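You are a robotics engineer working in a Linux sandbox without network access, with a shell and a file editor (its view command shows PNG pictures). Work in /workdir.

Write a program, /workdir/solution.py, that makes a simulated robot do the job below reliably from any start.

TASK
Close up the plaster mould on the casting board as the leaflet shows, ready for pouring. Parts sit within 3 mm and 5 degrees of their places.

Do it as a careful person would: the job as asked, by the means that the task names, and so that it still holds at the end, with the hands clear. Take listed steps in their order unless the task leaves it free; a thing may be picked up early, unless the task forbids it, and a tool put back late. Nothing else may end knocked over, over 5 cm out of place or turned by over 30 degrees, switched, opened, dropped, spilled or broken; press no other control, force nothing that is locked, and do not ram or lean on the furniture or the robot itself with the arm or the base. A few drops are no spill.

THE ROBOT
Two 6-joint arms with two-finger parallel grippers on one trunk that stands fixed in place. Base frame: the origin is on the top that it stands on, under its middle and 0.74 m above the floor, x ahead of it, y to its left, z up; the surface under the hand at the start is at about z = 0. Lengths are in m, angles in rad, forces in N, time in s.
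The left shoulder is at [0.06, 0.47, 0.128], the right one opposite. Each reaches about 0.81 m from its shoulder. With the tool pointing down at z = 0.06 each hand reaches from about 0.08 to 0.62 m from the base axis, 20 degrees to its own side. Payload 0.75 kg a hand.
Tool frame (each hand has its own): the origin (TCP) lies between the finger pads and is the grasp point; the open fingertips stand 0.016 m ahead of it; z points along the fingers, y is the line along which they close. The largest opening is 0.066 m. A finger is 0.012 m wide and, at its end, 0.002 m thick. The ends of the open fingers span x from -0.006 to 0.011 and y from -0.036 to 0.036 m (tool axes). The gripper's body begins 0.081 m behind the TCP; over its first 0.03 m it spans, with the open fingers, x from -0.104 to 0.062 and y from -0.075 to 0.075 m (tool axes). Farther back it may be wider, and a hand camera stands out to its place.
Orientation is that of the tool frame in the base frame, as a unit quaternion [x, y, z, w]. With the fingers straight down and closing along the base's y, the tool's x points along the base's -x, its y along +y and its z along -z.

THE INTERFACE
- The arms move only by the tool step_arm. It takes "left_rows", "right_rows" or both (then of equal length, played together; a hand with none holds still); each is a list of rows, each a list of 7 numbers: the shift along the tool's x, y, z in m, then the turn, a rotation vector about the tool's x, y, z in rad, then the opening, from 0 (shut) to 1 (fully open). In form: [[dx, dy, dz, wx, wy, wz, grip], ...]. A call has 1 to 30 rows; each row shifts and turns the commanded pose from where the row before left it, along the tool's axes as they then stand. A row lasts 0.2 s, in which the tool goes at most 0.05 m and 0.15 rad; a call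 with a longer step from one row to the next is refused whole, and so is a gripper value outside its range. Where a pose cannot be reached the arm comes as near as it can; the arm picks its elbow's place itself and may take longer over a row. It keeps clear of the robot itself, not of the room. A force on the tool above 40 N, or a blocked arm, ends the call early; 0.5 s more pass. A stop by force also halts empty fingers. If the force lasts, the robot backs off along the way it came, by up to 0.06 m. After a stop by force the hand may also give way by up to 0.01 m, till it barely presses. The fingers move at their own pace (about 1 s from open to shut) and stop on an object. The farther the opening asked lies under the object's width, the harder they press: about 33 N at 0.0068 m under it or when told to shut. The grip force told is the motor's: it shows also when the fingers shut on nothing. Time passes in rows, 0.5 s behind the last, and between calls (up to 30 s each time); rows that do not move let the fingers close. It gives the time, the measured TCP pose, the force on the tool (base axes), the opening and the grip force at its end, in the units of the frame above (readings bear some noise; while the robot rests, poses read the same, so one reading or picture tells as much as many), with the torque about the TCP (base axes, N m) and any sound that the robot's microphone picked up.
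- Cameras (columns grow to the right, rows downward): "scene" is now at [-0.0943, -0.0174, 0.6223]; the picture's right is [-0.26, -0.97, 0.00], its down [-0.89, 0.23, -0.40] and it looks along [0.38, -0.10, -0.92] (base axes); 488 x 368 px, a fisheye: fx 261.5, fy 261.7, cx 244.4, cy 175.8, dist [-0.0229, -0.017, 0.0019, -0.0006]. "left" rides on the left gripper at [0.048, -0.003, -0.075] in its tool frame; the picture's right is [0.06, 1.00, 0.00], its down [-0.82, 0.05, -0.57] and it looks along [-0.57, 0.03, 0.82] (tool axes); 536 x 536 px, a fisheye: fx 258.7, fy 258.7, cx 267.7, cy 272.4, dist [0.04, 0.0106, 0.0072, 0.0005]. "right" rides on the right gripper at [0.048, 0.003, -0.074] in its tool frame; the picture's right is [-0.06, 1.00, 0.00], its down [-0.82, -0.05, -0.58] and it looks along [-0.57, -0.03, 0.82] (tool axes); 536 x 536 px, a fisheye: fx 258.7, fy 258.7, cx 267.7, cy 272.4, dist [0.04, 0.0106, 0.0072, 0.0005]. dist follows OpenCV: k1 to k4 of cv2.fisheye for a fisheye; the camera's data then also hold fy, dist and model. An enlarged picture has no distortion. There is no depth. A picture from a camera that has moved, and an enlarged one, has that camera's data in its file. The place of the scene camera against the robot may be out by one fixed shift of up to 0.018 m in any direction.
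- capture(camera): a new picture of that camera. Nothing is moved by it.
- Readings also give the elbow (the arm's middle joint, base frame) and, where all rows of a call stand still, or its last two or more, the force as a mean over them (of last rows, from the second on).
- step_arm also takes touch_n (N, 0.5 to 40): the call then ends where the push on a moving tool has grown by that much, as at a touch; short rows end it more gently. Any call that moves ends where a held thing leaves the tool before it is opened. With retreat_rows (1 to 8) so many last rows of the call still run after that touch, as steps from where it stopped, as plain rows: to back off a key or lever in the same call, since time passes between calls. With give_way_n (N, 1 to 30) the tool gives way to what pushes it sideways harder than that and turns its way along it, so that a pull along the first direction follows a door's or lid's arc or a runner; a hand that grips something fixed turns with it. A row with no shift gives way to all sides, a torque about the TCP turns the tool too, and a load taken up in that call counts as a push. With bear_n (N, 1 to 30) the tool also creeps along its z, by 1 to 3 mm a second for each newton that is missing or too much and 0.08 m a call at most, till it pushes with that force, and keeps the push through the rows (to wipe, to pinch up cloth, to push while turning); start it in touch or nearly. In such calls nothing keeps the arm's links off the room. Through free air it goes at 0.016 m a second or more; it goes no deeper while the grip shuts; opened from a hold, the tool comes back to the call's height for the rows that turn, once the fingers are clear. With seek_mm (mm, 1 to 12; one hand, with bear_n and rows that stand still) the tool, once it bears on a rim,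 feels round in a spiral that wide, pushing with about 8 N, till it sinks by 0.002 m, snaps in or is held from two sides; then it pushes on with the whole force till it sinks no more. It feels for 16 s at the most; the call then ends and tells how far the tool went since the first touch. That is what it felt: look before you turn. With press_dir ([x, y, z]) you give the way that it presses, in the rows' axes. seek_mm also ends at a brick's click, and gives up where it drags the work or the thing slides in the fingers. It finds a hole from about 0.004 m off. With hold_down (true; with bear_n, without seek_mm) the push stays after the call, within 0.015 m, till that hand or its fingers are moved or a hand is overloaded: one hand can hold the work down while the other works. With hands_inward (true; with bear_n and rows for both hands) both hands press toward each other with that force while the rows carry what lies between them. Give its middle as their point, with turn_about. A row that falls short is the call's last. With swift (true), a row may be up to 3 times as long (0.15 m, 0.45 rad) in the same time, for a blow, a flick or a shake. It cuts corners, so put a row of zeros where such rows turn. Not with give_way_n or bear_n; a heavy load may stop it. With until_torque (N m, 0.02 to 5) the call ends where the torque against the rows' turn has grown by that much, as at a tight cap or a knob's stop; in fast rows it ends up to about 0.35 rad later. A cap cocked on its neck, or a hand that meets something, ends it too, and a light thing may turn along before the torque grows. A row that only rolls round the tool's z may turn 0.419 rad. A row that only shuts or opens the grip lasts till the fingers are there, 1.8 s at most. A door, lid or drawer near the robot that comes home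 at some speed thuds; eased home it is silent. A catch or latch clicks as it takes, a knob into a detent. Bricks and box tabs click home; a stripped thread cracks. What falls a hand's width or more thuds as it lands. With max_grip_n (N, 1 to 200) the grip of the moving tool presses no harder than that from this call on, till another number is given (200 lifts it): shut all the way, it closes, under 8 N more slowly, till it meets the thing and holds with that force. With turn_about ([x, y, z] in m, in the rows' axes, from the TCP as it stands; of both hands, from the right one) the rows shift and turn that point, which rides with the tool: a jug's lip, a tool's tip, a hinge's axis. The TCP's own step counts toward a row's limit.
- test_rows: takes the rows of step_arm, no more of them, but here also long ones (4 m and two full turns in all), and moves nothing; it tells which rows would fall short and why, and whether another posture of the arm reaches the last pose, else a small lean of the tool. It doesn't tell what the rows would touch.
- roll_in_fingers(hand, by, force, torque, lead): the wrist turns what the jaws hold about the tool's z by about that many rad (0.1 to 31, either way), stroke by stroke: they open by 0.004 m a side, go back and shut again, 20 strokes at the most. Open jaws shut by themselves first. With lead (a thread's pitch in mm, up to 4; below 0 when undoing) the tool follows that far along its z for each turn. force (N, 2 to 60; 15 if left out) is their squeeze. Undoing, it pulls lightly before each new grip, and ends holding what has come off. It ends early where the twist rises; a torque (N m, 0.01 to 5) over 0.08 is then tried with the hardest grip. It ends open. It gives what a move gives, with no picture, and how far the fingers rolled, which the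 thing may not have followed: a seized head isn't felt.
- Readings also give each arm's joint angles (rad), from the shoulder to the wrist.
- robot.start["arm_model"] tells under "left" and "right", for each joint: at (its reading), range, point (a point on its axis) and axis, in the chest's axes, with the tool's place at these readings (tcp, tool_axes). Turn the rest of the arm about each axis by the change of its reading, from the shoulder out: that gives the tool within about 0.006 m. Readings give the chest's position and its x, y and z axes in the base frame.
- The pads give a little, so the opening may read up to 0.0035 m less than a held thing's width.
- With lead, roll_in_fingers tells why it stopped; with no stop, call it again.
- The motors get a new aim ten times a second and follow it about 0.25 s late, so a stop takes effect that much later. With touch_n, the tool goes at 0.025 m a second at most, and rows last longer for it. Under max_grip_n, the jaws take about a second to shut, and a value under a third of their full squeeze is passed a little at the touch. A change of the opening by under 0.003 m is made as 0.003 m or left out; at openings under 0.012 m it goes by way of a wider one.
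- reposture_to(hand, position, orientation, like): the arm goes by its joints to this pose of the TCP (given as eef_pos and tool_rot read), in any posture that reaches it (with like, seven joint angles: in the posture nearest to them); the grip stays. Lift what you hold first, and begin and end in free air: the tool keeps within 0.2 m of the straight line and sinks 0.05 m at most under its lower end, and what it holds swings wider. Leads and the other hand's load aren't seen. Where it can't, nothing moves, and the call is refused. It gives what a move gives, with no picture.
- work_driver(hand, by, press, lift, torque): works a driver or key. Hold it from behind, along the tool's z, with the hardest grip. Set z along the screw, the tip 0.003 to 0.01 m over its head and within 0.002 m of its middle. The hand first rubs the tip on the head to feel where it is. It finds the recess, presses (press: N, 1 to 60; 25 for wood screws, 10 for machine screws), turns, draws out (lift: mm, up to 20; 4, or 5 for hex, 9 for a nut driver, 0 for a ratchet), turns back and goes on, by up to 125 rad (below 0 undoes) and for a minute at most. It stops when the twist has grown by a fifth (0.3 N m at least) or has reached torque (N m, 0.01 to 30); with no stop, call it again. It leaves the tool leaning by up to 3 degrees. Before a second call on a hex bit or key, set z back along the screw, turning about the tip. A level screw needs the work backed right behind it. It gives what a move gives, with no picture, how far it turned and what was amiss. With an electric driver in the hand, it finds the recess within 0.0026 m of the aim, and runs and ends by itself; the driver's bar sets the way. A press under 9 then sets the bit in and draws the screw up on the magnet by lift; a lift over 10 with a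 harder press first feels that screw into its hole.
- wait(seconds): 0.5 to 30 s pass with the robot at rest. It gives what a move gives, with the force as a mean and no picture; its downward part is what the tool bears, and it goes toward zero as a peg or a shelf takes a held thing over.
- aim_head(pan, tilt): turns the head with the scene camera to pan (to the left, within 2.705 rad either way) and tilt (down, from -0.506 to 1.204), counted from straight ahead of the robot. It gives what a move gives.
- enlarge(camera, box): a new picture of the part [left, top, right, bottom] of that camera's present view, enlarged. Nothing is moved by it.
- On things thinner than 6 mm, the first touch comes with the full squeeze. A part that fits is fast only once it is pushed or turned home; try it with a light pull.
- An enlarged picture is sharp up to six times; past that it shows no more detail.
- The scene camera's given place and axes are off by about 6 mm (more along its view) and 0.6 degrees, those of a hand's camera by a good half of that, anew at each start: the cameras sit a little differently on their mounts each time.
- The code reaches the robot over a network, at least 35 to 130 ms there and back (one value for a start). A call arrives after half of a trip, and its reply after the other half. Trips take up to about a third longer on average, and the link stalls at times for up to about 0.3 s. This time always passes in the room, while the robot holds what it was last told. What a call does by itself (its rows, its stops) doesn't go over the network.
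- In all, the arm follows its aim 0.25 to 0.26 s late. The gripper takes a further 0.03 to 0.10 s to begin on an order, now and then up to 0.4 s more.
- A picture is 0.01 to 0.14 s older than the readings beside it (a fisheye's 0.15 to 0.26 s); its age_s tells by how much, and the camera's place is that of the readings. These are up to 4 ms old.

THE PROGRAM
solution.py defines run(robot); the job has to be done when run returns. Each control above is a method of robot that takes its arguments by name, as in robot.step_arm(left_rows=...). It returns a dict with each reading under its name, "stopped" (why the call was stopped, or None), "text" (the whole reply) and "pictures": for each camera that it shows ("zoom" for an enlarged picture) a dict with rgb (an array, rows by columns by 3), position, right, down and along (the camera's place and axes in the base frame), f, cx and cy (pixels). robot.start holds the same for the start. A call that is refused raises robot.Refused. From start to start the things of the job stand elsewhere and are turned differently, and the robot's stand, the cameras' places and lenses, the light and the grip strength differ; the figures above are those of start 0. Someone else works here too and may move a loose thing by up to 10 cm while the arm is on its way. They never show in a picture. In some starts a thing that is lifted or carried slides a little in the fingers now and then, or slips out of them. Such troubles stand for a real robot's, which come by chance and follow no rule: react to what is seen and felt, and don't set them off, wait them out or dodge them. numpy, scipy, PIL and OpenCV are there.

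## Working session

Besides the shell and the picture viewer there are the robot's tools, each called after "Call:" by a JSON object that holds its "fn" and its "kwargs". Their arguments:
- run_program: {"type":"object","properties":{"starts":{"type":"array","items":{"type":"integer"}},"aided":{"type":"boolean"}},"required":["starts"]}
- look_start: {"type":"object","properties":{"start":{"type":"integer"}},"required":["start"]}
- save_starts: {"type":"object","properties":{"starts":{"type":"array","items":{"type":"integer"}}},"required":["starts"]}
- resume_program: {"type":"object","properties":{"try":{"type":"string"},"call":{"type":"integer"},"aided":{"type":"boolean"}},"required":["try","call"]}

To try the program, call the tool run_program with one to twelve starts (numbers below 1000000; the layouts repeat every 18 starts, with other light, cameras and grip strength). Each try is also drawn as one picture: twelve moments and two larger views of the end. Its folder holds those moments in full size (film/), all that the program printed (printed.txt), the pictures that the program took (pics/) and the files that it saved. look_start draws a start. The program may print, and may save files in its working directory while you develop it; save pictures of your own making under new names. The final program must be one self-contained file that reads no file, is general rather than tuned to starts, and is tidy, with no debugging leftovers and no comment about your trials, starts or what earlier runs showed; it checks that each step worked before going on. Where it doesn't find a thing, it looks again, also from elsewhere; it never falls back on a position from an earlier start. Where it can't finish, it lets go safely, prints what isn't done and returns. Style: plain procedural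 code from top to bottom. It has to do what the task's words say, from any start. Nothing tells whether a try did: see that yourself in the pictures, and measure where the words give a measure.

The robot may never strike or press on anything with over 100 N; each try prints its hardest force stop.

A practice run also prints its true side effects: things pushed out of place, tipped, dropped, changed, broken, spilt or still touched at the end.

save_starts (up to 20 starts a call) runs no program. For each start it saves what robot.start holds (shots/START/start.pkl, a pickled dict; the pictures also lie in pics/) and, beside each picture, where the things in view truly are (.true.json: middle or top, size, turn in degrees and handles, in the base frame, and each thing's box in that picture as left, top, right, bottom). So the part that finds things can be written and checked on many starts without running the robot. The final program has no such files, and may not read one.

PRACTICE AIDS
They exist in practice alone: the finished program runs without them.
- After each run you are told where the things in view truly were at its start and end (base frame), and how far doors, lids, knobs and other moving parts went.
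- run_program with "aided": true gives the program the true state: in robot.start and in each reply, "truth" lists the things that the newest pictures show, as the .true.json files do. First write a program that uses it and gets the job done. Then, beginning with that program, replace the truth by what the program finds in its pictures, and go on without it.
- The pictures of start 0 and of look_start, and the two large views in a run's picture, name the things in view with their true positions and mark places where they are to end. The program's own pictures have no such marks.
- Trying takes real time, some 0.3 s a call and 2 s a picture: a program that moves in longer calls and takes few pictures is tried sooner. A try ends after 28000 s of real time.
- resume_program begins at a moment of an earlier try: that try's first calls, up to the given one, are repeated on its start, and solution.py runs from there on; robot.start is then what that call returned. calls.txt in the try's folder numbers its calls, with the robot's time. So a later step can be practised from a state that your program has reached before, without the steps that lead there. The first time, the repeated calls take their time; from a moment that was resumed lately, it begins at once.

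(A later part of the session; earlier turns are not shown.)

View /workdir/runs/015_start4/film.png

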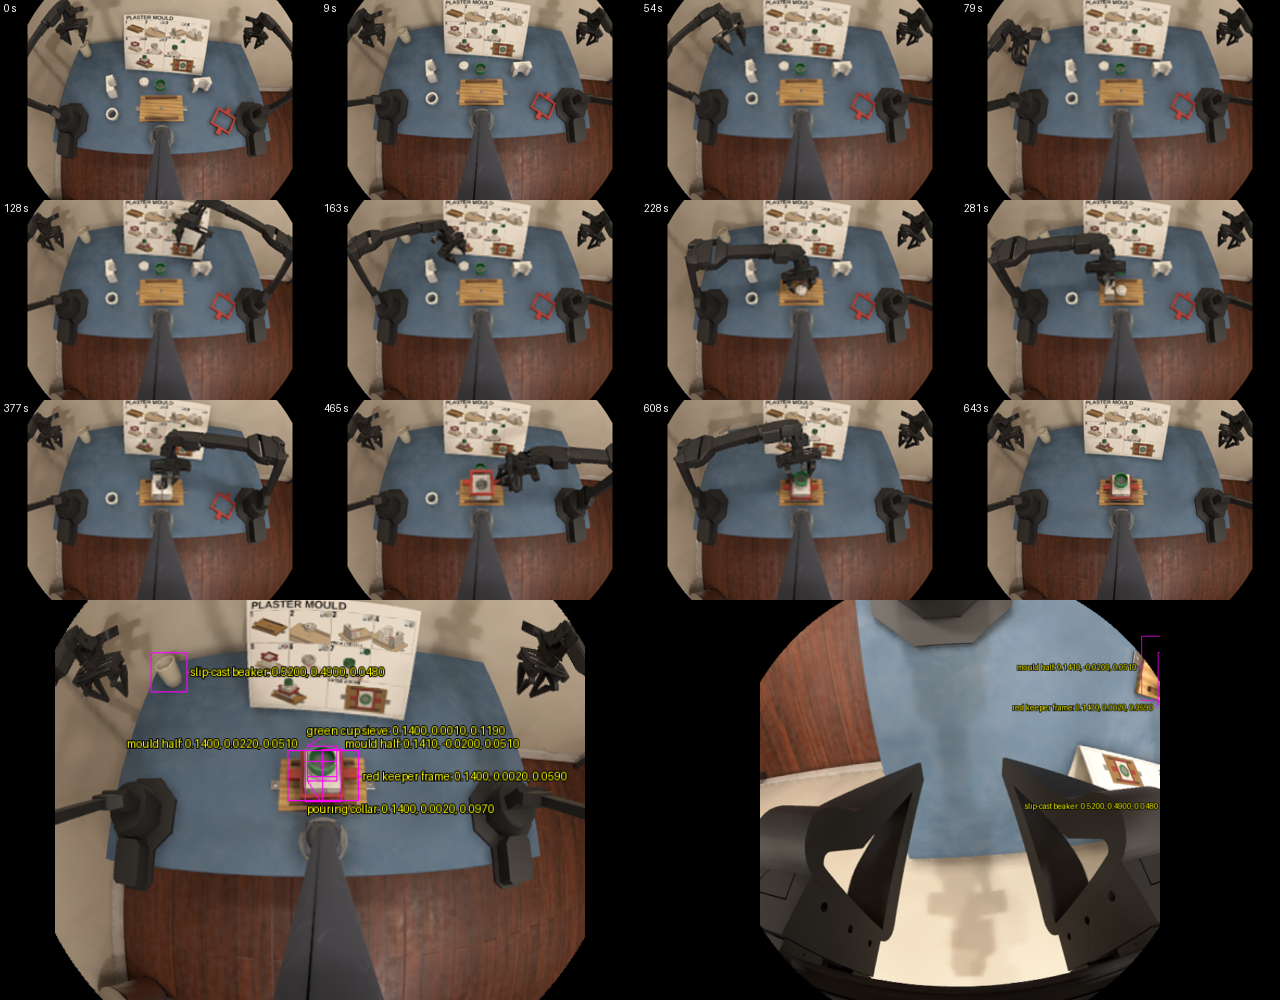

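```bash
cd /workdir && cat runs/015_start4/log.txt | cut -c1-150 | awk '/PLAN frame/{p=1} p' | grep -v settled | head -230
```

```text
[315 388s 174] PLAN frame False right 6.084670706159812 [ -3.9 -49.6  18.8   0.   -9.   -0. ] [ 0.13 -0.27]
[316 391s 174] travel right 2 -5.6 [38.5 43.3]
[323 399s 177] sight 66 ['frame'] 0.94 423 [ 1.6 -0.3  1.9 -0.   0.   0. ] col 0.71
[323 399s 177] truth frame [ 0.068 -0.295  0.   ] 146 tilt 0 err [22.1 -6.7  1.9 -0.   0.  -0.1]
[326 402s 179] sight 67 ['frame'] 0.94 400 [-0.  -0.5 -0.3 -0.1 -0.   0.1] col 0.62
[326 402s 179] truth frame [ 0.068 -0.295  0.   ] 146 tilt 0 err [22.1 -7.2  1.5 -0.1  0.  -0. ]
[330 406s 180] ease [ 3.4 -2.1 22.6 -0.4  0.3 -0.5] 0.0 [-0.8, 1.1, 2.2]
[331 406s 180] ease [ 3.8 -2.3 17.5 -0.2 -0.  -0.5] -0.4 [0.9, 0.0, 2.2]
[332 407s 180] ease [ 2.3 -2.2 12.6 -0.4 -0.1 -0.2] -0.9 [1.1, 0.4, 2.2]
[333 408s 180] ease [ 2.  -2.5  7.8 -0.3 -0.  -0.3] -1.0 [0.1, 0.0, 2.1]
[334 409s 181] ease [ 2.5 -1.3  3.2 -0.1 -0.1 -0.4] -1.0 [1.4, 0.7, 2.9]
[335 410s 181] ease [ 2.3 -0.6 -1.1 -0.2 -0.1 -0.3] -0.8 [0.9, 0.3, 2.7]
[339 414s 182] gripped frame 0.009 [-0.3 -1.1 -0.9 -0.6  0.3  0.1]
[343 417s 184] sight 68 ['frame'] 0.97 330 [ 0.1  1.4 -1.   1.2 -0.8 -0.1] col 0.64
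[343 417s 184] truth frame [ 0.068 -0.296  0.02 ] 146 tilt 2 err [21.8 -6.2  3.9  1.1 -1.2 -0. ]
[343 417s 184] travel right 2 -5.4 [ 0.6 21. ]
[346 421s 186] sight 69 ['frame'] 0.95 322 [0. 0. 0. 0. 0. 0.] col 0.71
[346 421s 186] truth frame [ 0.108 -0.266  0.018] 144 tilt 1 err [21.8 -5.7  2.5 -0.4  0.6 -0.1]
[349 424s 187] ease [ 0.6  0.7  9.3 -0.1  0.   0. ] 0.5 [-0.6, 0.9, 1.7]
[350 424s 187] ease [ 1.2  0.3  7.9 -0.1 -0.1 -0.1] 1.3 [0.5, 0.2, 2.0]
[351 425s 188] ease [ 0.7  0.4  5.6  0.1 -0.   0. ] 1.2 [0.6, -0.3, 2.5]
[352 426s 188] ease [ 1.1  1.1  4.6  0.2 -0.1 -0.1] 2.4 [1.2, -2.4, 9.5]
[353 427s 188] ease [ 0.7  1.2  4.3  0.3 -0.   0. ] 4.3 [0.2, -3.3, 17.6]
[357 433s 190] PLAN frame True right 2.8497350183524417 [-67.4   0.   18.    0.  -28.   -0. ] [ 0.1599 -0.0063]
[357 433s 190] travel right 2 -21.1 [45.2 37.4]
[361 438s 192] sight 70 ['frame'] 0.95 598 [-0.3 -0.7  0.9 -0.3  0.1  0.1] col 0.75
[361 438s 192] truth frame [ 0.109 -0.263  0.   ] 144 tilt 0 err [21.3 -5.8  1.8  0.2  0.1 -0. ]
[364 440s 194] sight 71 ['frame'] 1.0 614 [ 0.7 -0.2 -0.1 -0.  -0.  -0. ] col 0.59
[364 440s 194] truth frame [ 0.109 -0.263  0.   ] 144 tilt 0 err [22.  -6.   1.7  0.1  0.1 -0.1]
[365 442s 194] ease [ 8.6 -7.1 18.8 -0.2  0.3 -0.1] -1.1 [2.0, 1.3, 1.1]
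[366 443s 194] ease [ 6.7 -5.3 16.   0.  -0.1 -0.1] -0.2 [1.6, -0.2, 2.3]
[367 444s 194] ease [ 5.4 -4.9 11.7  0.   0.  -0.4] -0.0 [0.8, -0.3, 2.4]
[368 444s 195] ease [ 4.2 -3.6  8.3 -0.2  0.1 -0.2] 0.8 [1.9, -0.7, 2.8]
[369 445s 195] ease [ 2.6 -2.2  4.3 -0.2  0.  -0.2] 0.9 [1.2, -0.4, 2.9]
[370 446s 195] ease [-0.4 -0.6  0.5 -0.2  0.1 -0.1] 0.4 [2.0, -1.0, 3.3]
[371 448s 196] gripped frame 0.021 [ 1.1  0.4  0.2  0.  -0.2 -0. ]
[375 451s 198] sight 72 ['frame'] 0.99 546 [-1.1 -0.  -0.1 -0.1  0.  -0.3] col 0.8
[375 451s 198] truth frame [ 0.106 -0.266  0.021] 143 tilt 1 err [21.9 -6.3  2.9 -0.1 -0.6  0.8]
[375 451s 198] travel right 4 -0.1 [22.8 17.8]
[380 460s 201] sight 73 ['board', 'foot', 'left half', 'right half'] 0.86 541 [ 0.2  0.1  0.3  0.3 -0.1 -0.1] col 0.04
[380 460s 202] sight 74 ['frame'] 0.97 533 [-0.1 -0.1 -0.1 -0.1  0.1  0.1] col 0.91
[380 460s 202] truth frame [ 0.14  -0.003  0.106] 90 tilt 1 err [20.  -5.2  3.1 -0.4  0.1  0. ]
[380 460s 202] line up [  0.2   2.2 -13.4   0.7  -0.1   0.1]
[390 468s 206] sight 75 ['board', 'foot', 'left half', 'right half'] 0.9 486 [ 0.2  0.2  0.3  0.3 -0.1 -0.1] col 0.06
[390 468s 206] sight 76 ['frame'] 0.97 528 [-0.2 -0.1 -0.1 -0.1  0.1  0.2] col 0.94
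[390 468s 206] truth frame [0.141 0.    0.098] 90 tilt 1 err [20.1 -5.3  3.3  0.2  0.4 -0.3]
[390 468s 206] line up [-0.9 -0.6 -5.6  0.1 -0.5  0.5]
[396 473s 208] sight 77 ['board', 'foot', 'left half', 'right half'] 0.89 482 [ 0.2  0.1 -0.   0.2 -0.  -0.1] col 0.06
[396 473s 209] sight 78 ['frame'] 0.97 530 [-0.2 -0.1 -0.2 -0.1  0.1  0.2] col 0.93
[396 473s 209] truth frame [0.139 0.    0.093] 90 tilt 0 err [20.5 -5.6  2.5  0.2  0.3  0. ]
[396 473s 209] line up [ 0.7 -0.5 -0.4 -0.1 -0.3  0.1]
[397 475s 209] ease [-0.4  0.2 42.3 -0.1  0.1  0.1] 0.3 [-0.3, 1.2, 2.9]
[398 476s 209] ease [-0.6  1.3 39.6 -0.1 -0.   0.2] 0.0 [0.7, -0.1, 4.3]
[399 477s 210] ease [ 0.2  1.2 39.3  0.1  0.1 -0. ] 2.3 [-2.1, -2.3, 6.4]
[400 477s 210] ease [ 0.8  2.2 39.7  0.4 -0.2  0.1] 5.1 [-1.8, -2.1, 9.5]
[400 477s 210] BLOCKED
[404 481s 212] sight 79 ['board', 'foot', 'left half', 'right half'] 0.86 477 [ 0.2  0.8 -0.4  0.   0.1 -0.1] col 0.05
[404 481s 212] sight 80 ['frame'] 0.96 527 [-0.4 -0.1 -0.1  0.1  0.2  0.3] col 0.92
[404 481s 212] truth frame [ 0.139 -0.001  0.097] 91 tilt 0 err [20.7 -5.8  1.8 -0.  -0.4 -0.1]
[404 481s 212] line up [ 0.4  1.3 -4.2  0.1  0.5 -0.7]
[408 484s 214] sight 81 ['board', 'foot', 'left half', 'right half'] 0.87 472 [ 0.4  0.4 -0.2  0.   0.1  0.1] col 0.06
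[408 484s 215] sight 82 ['frame'] 0.97 531 [-0.4 -0.1 -0.   0.   0.2  0.4] col 0.95
[408 484s 215] truth frame [0.14  0.    0.097] 90 tilt 0 err [20.3 -5.7  2.2  0.1  0.1  0.1]
[408 484s 215] line up [-0.2 -0.1 -4.4 -0.  -0.   0.3]
[414 489s 217] sight 83 ['board', 'foot', 'left half', 'right half'] 0.85 468 [ 0.8  0.7 -0.8  0.   0.2  0.1] col 0.05
[414 489s 217] sight 84 ['frame'] 0.97 532 [-0.4 -0.1 -0.   0.   0.1  0.4] col 0.89
[414 489s 217] truth frame [ 0.14  -0.001  0.09 ] 90 tilt 1 err [20.9 -5.3  1.8 -0.3  0.6  0.1]
[414 489s 217] line up [-0.4  0.7  2.5  0.4 -0.4  0.3]
[415 491s 218] ease [-0.  -1.  40.5 -0.1  0.1 -0.1] -1.6 [1.1, 1.5, 2.1]
[416 491s 218] ease [-0.1 -1.  39.6  0.1  0.1 -0.2] 0.0 [0.8, 0.7, 3.4]
[417 492s 219] ease [ 0.1 -0.5 38.3  0.2  0.1 -0.2] 1.2 [0.3, 1.6, 1.9]
[418 493s 219] ease [ 0.1 -0.  34.4  0.1  0.1 -0.1] -0.2 [0.2, 0.5, 2.8]
[419 494s 220] ease [ 0.1 -0.5 32.9  0.3  0.  -0.1] 0.8 [0.9, 2.3, 2.7]
[420 495s 220] ease [ 0.1 -0.5 29.4 -0.   0.  -0. ] -0.3 [0.2, -0.1, 3.2]
[421 496s 221] ease [-0.1  0.  26.8  0.1  0.   0.1] -0.4 [0.0, 0.7, 2.2]
[422 496s 221] ease [ 0.   0.8 24.1  0.1  0.1  0.1] -0.6 [1.2, 0.7, 2.0]
[423 497s 222] ease [-0.3 -0.1 22.1  0.1  0.   0.2] -0.1 [-0.3, 0.3, 2.3]
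[424 498s 222] ease [ 1.   0.1 19.5  0.  -0.3  0.1] -0.2 [1.3, 0.8, 1.4]
[425 499s 223] ease [ 0.1 -0.2 16.2 -0.2  0.4 -0.5] -1.1 [-1.2, 0.8, 1.5]
[426 500s 223] ease [ 0.1 -0.2 13.9 -0.3  0.3 -0.4] -0.9 [0.8, 0.4, 2.0]
[427 501s 223] ease [ 0.4 -0.3 11.3 -0.3  0.2 -0.3] -1.0 [0.3, 0.8, 3.2]
[428 502s 224] ease [ 0.1 -0.1  8.3 -0.4  0.2 -0.1] -1.6 [-0.5, 0.1, 2.2]
[429 502s 224] ease [ 0.4 -0.   6.5 -0.4  0.1 -0. ] -0.9 [-0.4, 0.0, 3.1]
[430 503s 225] ease [ 0.3  0.5  4.6 -0.3  0.1 -0. ] -0.4 [-0.4, -0.1, 3.2]
[431 504s 225] ease [ 0.4  1.2  4.  -0.1  0.   0.1] 1.5 [-0.6, -2.7, 8.6]
[432 505s 226] ease [-0.3  1.8  3.6  0.3  0.1 -0.1] 3.6 [-1.6, -4.3, 10.4]
[438 512s 229] sight 85 ['board'] 0.88 155 [ 0.3  0.1  0.6  0.   0.  -0.2] col 0.67
[438 512s 229] sight 86 ['frame'] 0.98 272 [-0.3 -0.3  0.3 -0.2 -0.4  0.5] col 0.8
[438 512s 229] inspect frame [ 0.3  1.4 53.8 -0.1 -0.2 90.5]
[438 512s 229] truth frame [0.14  0.002 0.052] 90 tilt 0 err [20.1 -6.2  1.8  0.  -0.2  0.8]
[438 512s 229] sight 87 ['right half'] 0.86 203 [ 0.5  1.5 -0.1  0.6 -0.   0.4] col 0.52
[438 512s 229] inspect right half [  0.3   1.4  13.3   0.1   0.3 -89.6]
[438 512s 229] truth right half [0.141 0.001 0.012] -90 tilt 0 err [19.1 -5.2  1.3  0.2  0.2  0.7]
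[438 512s 229] sight 88 ['left half'] 0.9 180 [-0.3  1.1  0.3  0.6 -0.2  0.4] col 0.64
[438 512s 229] inspect left half [ 0.1  0.7 13.2  0.6 -0.3 90.1]
[438 512s 229] truth left half [0.141 0.001 0.012] -90 tilt 0 err [  18.9   -5.9    1.2   -0.3    0.9 -179.6]
[438 512s 229] sight 89 ['foot'] 1.0 12 [ 0.   1.2  0.7 -0.1  0.   0. ] col 0.92
[438 512s 229] inspect foot [  0.2   0.7  12.7  -0.7   0.4 -45.1]
[438 512s 229] truth foot [0.14  0.001 0.012] -141 tilt 0 err [20.  -5.9  0.7  0.1  0.9 96.1]
[438 512s 229] PLAN collar True left 3.7198026270468256 [   5.     1.3   26.1  -25.8   -3.4 -163.1] [ 0.16   -0.0045]
[438 512s 229] travel right 2 -25.5 [ 38.7 100. ]
[440 519s 231] travel left 2 -20.7 [100.   36.7]
[443 524s 233] sight 90 ['collar'] 0.87 252 [ 0.8  0.8  2.1 -0.1  0.2  0. ] col 0.79
[443 524s 233] truth collar [0.105 0.23  0.   ] 78 tilt 0 err [ 17.9  -5.1   2.1  -0.3   0.1 -78. ]
[447 528s 235] sight 91 ['collar'] 0.92 265 [ 0.8 -0.6  0.5 -0.2  0.   0. ] col 0.81
[447 528s 235] truth collar [0.105 0.23  0.   ] 78 tilt 0 err [ 18.8  -5.8   2.6  -0.4   0.  -78. ]
[452 532s 236] ease [ 8.5  0.5 21.4  0.  -0.   0.3] 0.0 [0.7, 0.1, 1.9]
[453 533s 236] ease [ 7.5 -0.3 17.  -0.2  0.1 -0.2] 0.1 [0.7, -0.4, 2.1]
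[454 534s 237] ease [ 5.7 -0.2 12.9 -0.1  0.   0.1] 0.3 [1.7, -0.2, 1.9]
[455 535s 237] ease [ 4.1 -0.3  7.6  0.   0.2  0.5] -0.7 [0.4, -1.3, 2.2]
[456 536s 237] ease [ 2.4 -1.   3.5  0.2  0.2  0.1] -0.6 [0.1, -1.3, 2.0]
[457 536s 237] ease [ 1.6 -1.2 -1.5  0.1  0.1 -0.2] -1.1 [0.2, -1.0, 3.9]
[461 541s 239] gripped collar 0.0567 [-0.1 -2.4  2.6 -0.7 -0.1 -0. ]
[465 544s 241] sight 92 ['collar'] 0.99 282 [-0.9  2.3 -0.1 -0.   0.1  0. ] col 0.89
[465 544s 241] truth collar [0.102 0.235 0.023] 77 tilt 0 err [ 19.3  -5.5   2.3  -0.2   0.1 -76.8]
[465 544s 241] travel left 4 -0.7 [24.4 17.7]
[470 552s 246] sight 93 ['board', 'foot', 'left half', 'right half', 'frame'] 0.85 538 [ 1.   1.  -0.4 -0.1  0.1  0. ] col 0.19
[470 552s 246] sight 94 ['collar'] 0.82 234 [-0.   0.   0.   0.2  0.4  0. ] col 0.85
[470 552s 246] truth collar [ 0.14  -0.002  0.107] 77 tilt 1 err [ 21.3  -4.8   1.8   0.2   0.1 -77.1]
[470 552s 246] line up [ -0.4   3.2 -14.1  -0.3   0.1   0.3]
[475 556s 249] sight 95 ['board', 'foot', 'left half', 'right half', 'frame'] 0.83 516 [ 0.7  0.7  0.4 -0.2  0.1 -0.1] col 0.2
[475 556s 249] sight 96 ['collar'] 0.87 246 [ 0.   0.  -0.   0.1  0.3 -0. ] col 0.83
[475 556s 249] truth collar [0.141 0.002 0.098] 78 tilt 0 err [ 20.6  -5.2   2.2  -0.3  -0.1 -77.4]
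[475 556s 249] line up [-1.  -0.8 -4.8  0.  -0.  -0.4]
[480 561s 252] sight 97 ['board', 'foot', 'left half', 'right half', 'frame'] 0.83 514 [ 1.   0.5  0.  -0.1  0.1 -0.1] col 0.18
[480 561s 252] sight 98 ['collar'] 0.84 238 [ 0.1  0.1 -0.2  0.4 -0.3  0. ] col 0.81
[480 561s 252] truth collar [0.139 0.001 0.093] 77 tilt 0 err [ 21.3  -5.5   2.1  -0.3  -0.1 -77.1]
[480 561s 252] line up [ 0.7  0.4 -0.   0.2 -0.   0.3]
[481 563s 253] ease [-1.1 -0.3 12.8 -0.2 -0.  -0.4] 0.7 [0.7, -1.7, 2.8]
[482 563s 253] ease [ 0.1  0.7 10.2  0.2  0.1 -0.2] 0.5 [-1.9, 2.4, 0.3]
[483 564s 254] ease [ 1.   0.6  8.7  0.2  0.2 -0. ] 1.4 [-0.7, -1.9, 2.2]
[484 565s 254] ease [-0.1 -0.6  5.  -0.2 -0.1  0.1] 0.1 [1.0, -0.3, 1.2]
[485 566s 255] ease [-0.4  0.2  5.  -0.  -0.  -0.1] 2.6 [0.6, 0.2, 4.9]
[486 567s 256] ease [-0.3 -0.6  5.  -0.2 -0.1 -0. ] 5.0 [1.7, -1.2, 8.4]
[491 573s 258] sight 99 ['board'] 0.97 242 [ 0.6 -0.4  0.1  0.1 -0.1 -0.2] col 0.68
[491 573s 259] sight 100 ['collar'] 0.81 234 [-0.4 -0.3 -0.4  0.  -0.1  0. ] col 0.64
[491 573s 259] inspect collar [ 0.   1.8 84.6 -0.1 -0.1 -0.2]
[491 573s 259] truth collar [0.14  0.001 0.084] 77 tilt 0 err [ 19.8  -4.8   0.6  -0.   -0.1 -76.9]
[491 573s 259] sight 101 ['frame'] 0.96 179 [-0.1  0.6 -0.3  0.2 -0.  -0. ] col 0.71
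[491 573s 259] inspect frame [ 0.2  2.  53.5  0.  -0.4 90.5]
[491 573s 259] truth frame [0.14  0.002 0.052] 90 tilt 0 err [20.  -5.6  1.5  0.2 -0.2  0.8]
[491 573s 259] sight 102 ['right half'] 0.84 97 [ 0.1  0.4 -0.1  0.1  0.   0.1] col 0.68
[491 573s 259] inspect right half [  0.3   1.9  13.2   0.1   0.4 -89.5]
[491 573s 259] truth right half [0.141 0.001 0.012] -90 tilt 0 err [19.1 -4.7  1.2  0.3  0.2  0.8]
[491 573s 259] sight 103 ['left half'] 0.9 118 [ 0.   0.8 -0.1 -1.2 -0.   0.3] col 0.62
[491 573s 259] inspect left half [ 0.3  0.8 13.5 -0.3  0.6 90.4]
[491 573s 259] truth left half [0.141 0.001 0.012] -90 tilt 0 err [  19.1   -5.8    1.5   -0.3   -0.9 -179.3]
[491 573s 259] sight 104 ['foot'] 0.62 48 [-0.  -0.3 -0.2 -0.  -0.   0. ] col 0.75
[491 573s 259] inspect foot [  0.2   0.4  12.5  -0.7   0.3 -45.1]
[491 573s 259] truth foot [0.14  0.001 0.012] -141 tilt 0 err [20.  -6.2  0.5  0.1  0.8 96.1]
[491 573s 259] PLAN sieve True left 3.7225067938918563 [   1.3    5.    29.1  -16.5  -12.6 -104. ] [ 0.1598 -0.0038]
[491 573s 259] travel left 4 -6.1 [33.8 22.1]
[496 580s 262] sight 105 ['sieve'] 1.0 217 [ 0.3  0.9  0.5 -0.1  0.1  0. ] col 0.72
[496 580s 262] truth sieve [0.256 0.004 0.   ] 96 tilt 0 err [ 19.8  -4.2   0.5  -0.1   0.  -96. ]
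[499 582s 264] sight 106 ['sieve'] 1.0 216 [ 0.6 -0.3  1.6 -0.1 -0.1  0. ] col 0.74
[499 582s 264] truth sieve [0.256 0.004 0.   ] 96 tilt 0 err [ 20.4  -4.5   2.1  -0.2  -0.2 -96. ]
[500 584s 264] ease [ 1.2  7.5 20.6  0.1  0.2  0.1] -0.9 [0.9, -0.4, 2.1]
[501 585s 264] ease [ 1.3  7.8 14.   0.6  0.4  0.1] -2.6 [-3.0, 3.9, 0.3]
[502 586s 264] ease [ 2.6  5.2 11.3  0.1  0.   0.2] -1.3 [-1.0, 3.2, 1.3]
[503 586s 264] ease [ 1.6  3.5  7.2  0.1 -0.   0. ] -1.1 [-0.3, 2.6, 2.2]
[504 587s 265] ease [0.5 2.9 0.7 0.4 0.3 0. ] -3.0 [-2.6, 4.8, 1.2]
[505 588s 265] ease [ 1.1  0.9 -3.1  0.1  0.1 -0. ] -2.5 [-2.0, 4.8, 1.2]
[508 592s 266] gripped sieve 0.0529 [ 0.1 -0.8  1.5 -0.2 -0.2 -0. ]
[512 595s 268] sight 107 ['sieve'] 1.0 217 [-0.3  0.5 -0.3 -0.2 -0.1 -0. ] col 0.74
[512 595s 268] truth sieve [0.254 0.006 0.022] 96 tilt 0 err [ 19.8  -3.6   1.7   0.   -0.5 -95.9]
[512 595s 268] travel left 5 -0.2 [14.7 22.4]
[518 604s 272] sight 108 ['board', 'foot', 'left half', 'right half', 'frame', 'collar'] 0.96 344 [ 0.9 -0.1  0.3  0.1 -0.  -0. ] col 0.24
[518 604s 273] sight 109 ['sieve'] 0.99 215 [-0.   0.  -0.1 -0.   0.2 -0. ] col 0.73
[518 604s 273] truth sieve [0.138 0.003 0.124] 37 tilt 0 err [ 21.4  -5.3   1.9  -0.2   0.1 -96.6]
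[518 604s 273] line up [  1.3  -1.5 -11.1   0.1  -0.3  -0.1]
[527 612s 276] sight 110 ['board', 'foot', 'left half', 'right half', 'frame', 'collar'] 0.98 352 [ 0.7  0.  -0.1  0.1 -0.  -0. ] col 0.26
[527 612s 277] sight 111 ['sieve'] 1.0 217 [-0.   0.  -0.1  0.1  0.2  0. ] col 0.73
[527 612s 277] truth sieve [0.14  0.001 0.118] 36 tilt 0 err [ 20.8  -4.9   2.    0.    0.1 -95.9]
[527 612s 277] line up [-0.2  0.3 -5.6  0.  -0.1  0.2]
[531 615s 279] sight 112 ['board', 'foot', 'left half', 'right half', 'frame', 'collar'] 0.99 362 [ 0.3 -0.3  1.  -0.  -0.1 -0.2] col 0.27
[531 615s 279] sight 113 ['sieve'] 0.99 215 [-0.   0.  -0.2  0.1  0.1 -0. ] col 0.73
[531 615s 279] truth sieve [0.139 0.001 0.113] 36 tilt 0 err [ 20.2  -5.5   2.8  -0.1  -0.2 -95.9]
[531 615s 279] line up [ 1.   0.4 -0.3  0.2  0.  -0. ]
[540 623s 283] sight 114 ['board', 'foot', 'left half', 'right half', 'frame', 'collar'] 0.98 356 [ 0.7 -0.2  0.4  0.  -0.  -0. ] col 0.23
[540 623s 283] sight 115 ['sieve'] 1.0 217 [-0.   0.  -0.1  0.   0.2 -0. ] col 0.73
[540 623s 283] truth sieve [0.139 0.001 0.115] 36 tilt 0 err [ 21.   -5.1   1.7  -0.1  -0.2 -95.9]
[540 623s 283] line up [ 0.6  0.1 -1.8  0.2  0.   0.1]
[541 624s 284] ease [-0.5  0.  14.8 -0.2 -0.1  0.1] 1.1 [0.5, 1.7, 1.2]
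[542 625s 284] ease [-0.6  0.6 13.6 -0.1 -0.1  0.1] 2.2 [0.2, -1.0, 2.2]
[543 626s 284] ease [-1.4  0.2 11.2 -0.1 -0.1  0.1] 2.0 [0.2, -0.4, 3.0]
[544 627s 285] ease [-0.3  1.4  6.3 -0.1  0.1 -0. ] -0.6 [-0.9, -0.1, 1.4]
[545 628s 285] ease [-0.1  0.8  5.3 -0.1  0.1  0. ] 0.7 [-0.7, 0.7, 1.3]
[546 629s 286] ease [ 0.1  0.4  3.9 -0.1  0.1  0.1] 1.6 [-2.2, 2.1, 1.1]
[547 630s 286] ease [ 0.3  0.2  4.1 -0.4  0.4  0.3] 4.1 [1.4, -4.1, 10.7]
[553 636s 290] sight 116 ['board'] 0.98 268 [ 0.2 -0.2  0.2  0.1 -0.  -0.1] col 0.67
[553 636s 290] sight 117 ['sieve'] 1.0 217 [-0.8 -0.1 -0.9  0.1  0.  -0. ] col 0.73
[553 636s 290] inspect sieve [  0.2   1.4 102.3  -0.5   0.1 -59.6]
[553 636s 290] truth sieve [0.14  0.001 0.102] 37 tilt 0 err [ 20.   -5.2   0.3  -0.5  -0.  -96.3]
[553 636s 290] sight 118 ['collar'] 0.0 0 [0. 0. 0. 0. 0. 0.] col 0.0
[553 636s 290] inspect collar [ 0.   1.8 84.6 -0.1 -0.1 -0.2]
[553 636s 290] truth collar [0.14  0.002 0.084] 78 tilt 0 err [ 19.8  -5.8   0.6  -0.   -0.1 -77.9]
[553 636s 290] sight 119 ['frame'] 0.97 189 [ 0.   0.   0.1 -0.   0.2  0. ] col 0.73
[553 636s 290] inspect frame [ 0.2  2.  53.6  0.1 -0.2 90.5]
[553 636s 290] truth frame [0.14  0.002 0.052] 90 tilt 0 err [20.  -5.6  1.6  0.2 -0.1  0.8]
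[553 636s 290] sight 120 ['right half'] 0.93 66 [ 0.  -0.   0.2  0.  -0.  -0.1] col 0.7
[553 636s 290] inspect right half [  0.4   1.9  13.4   0.1   0.4 -89.6]
[553 636s 290] truth right half [0.141 0.001 0.012] -90 tilt 0 err [19.2 -4.7  1.4  0.3  0.2  0.7]
[553 636s 290] sight 121 ['left half'] 0.93 64 [ 0.1  0.1  0.1 -0.  -0.1 -0.1] col 0.86
[553 636s 290] inspect left half [ 0.4  0.9 13.6 -0.4  0.5 90.3]
[553 636s 290] truth left half [0.141 0.001 0.012] -90 tilt 0 err [  19.2   -5.7    1.6   -0.2   -0.9 -179.4]
[553 636s 290] sight 122 ['foot'] 0.0 0 [0. 0. 0. 0. 0. 0.] col 0.0
[553 636s 290] inspect foot [  0.2   0.4  12.5  -0.7   0.3 -45.1]
[553 636s 290] truth foot [0.14  0.001 0.012] -141 tilt 0 err [20.  -6.2  0.5  0.1  0.8 96.1]
[553 636s 290] travel left 2 -14.3 [ 28.9 100. ]
```

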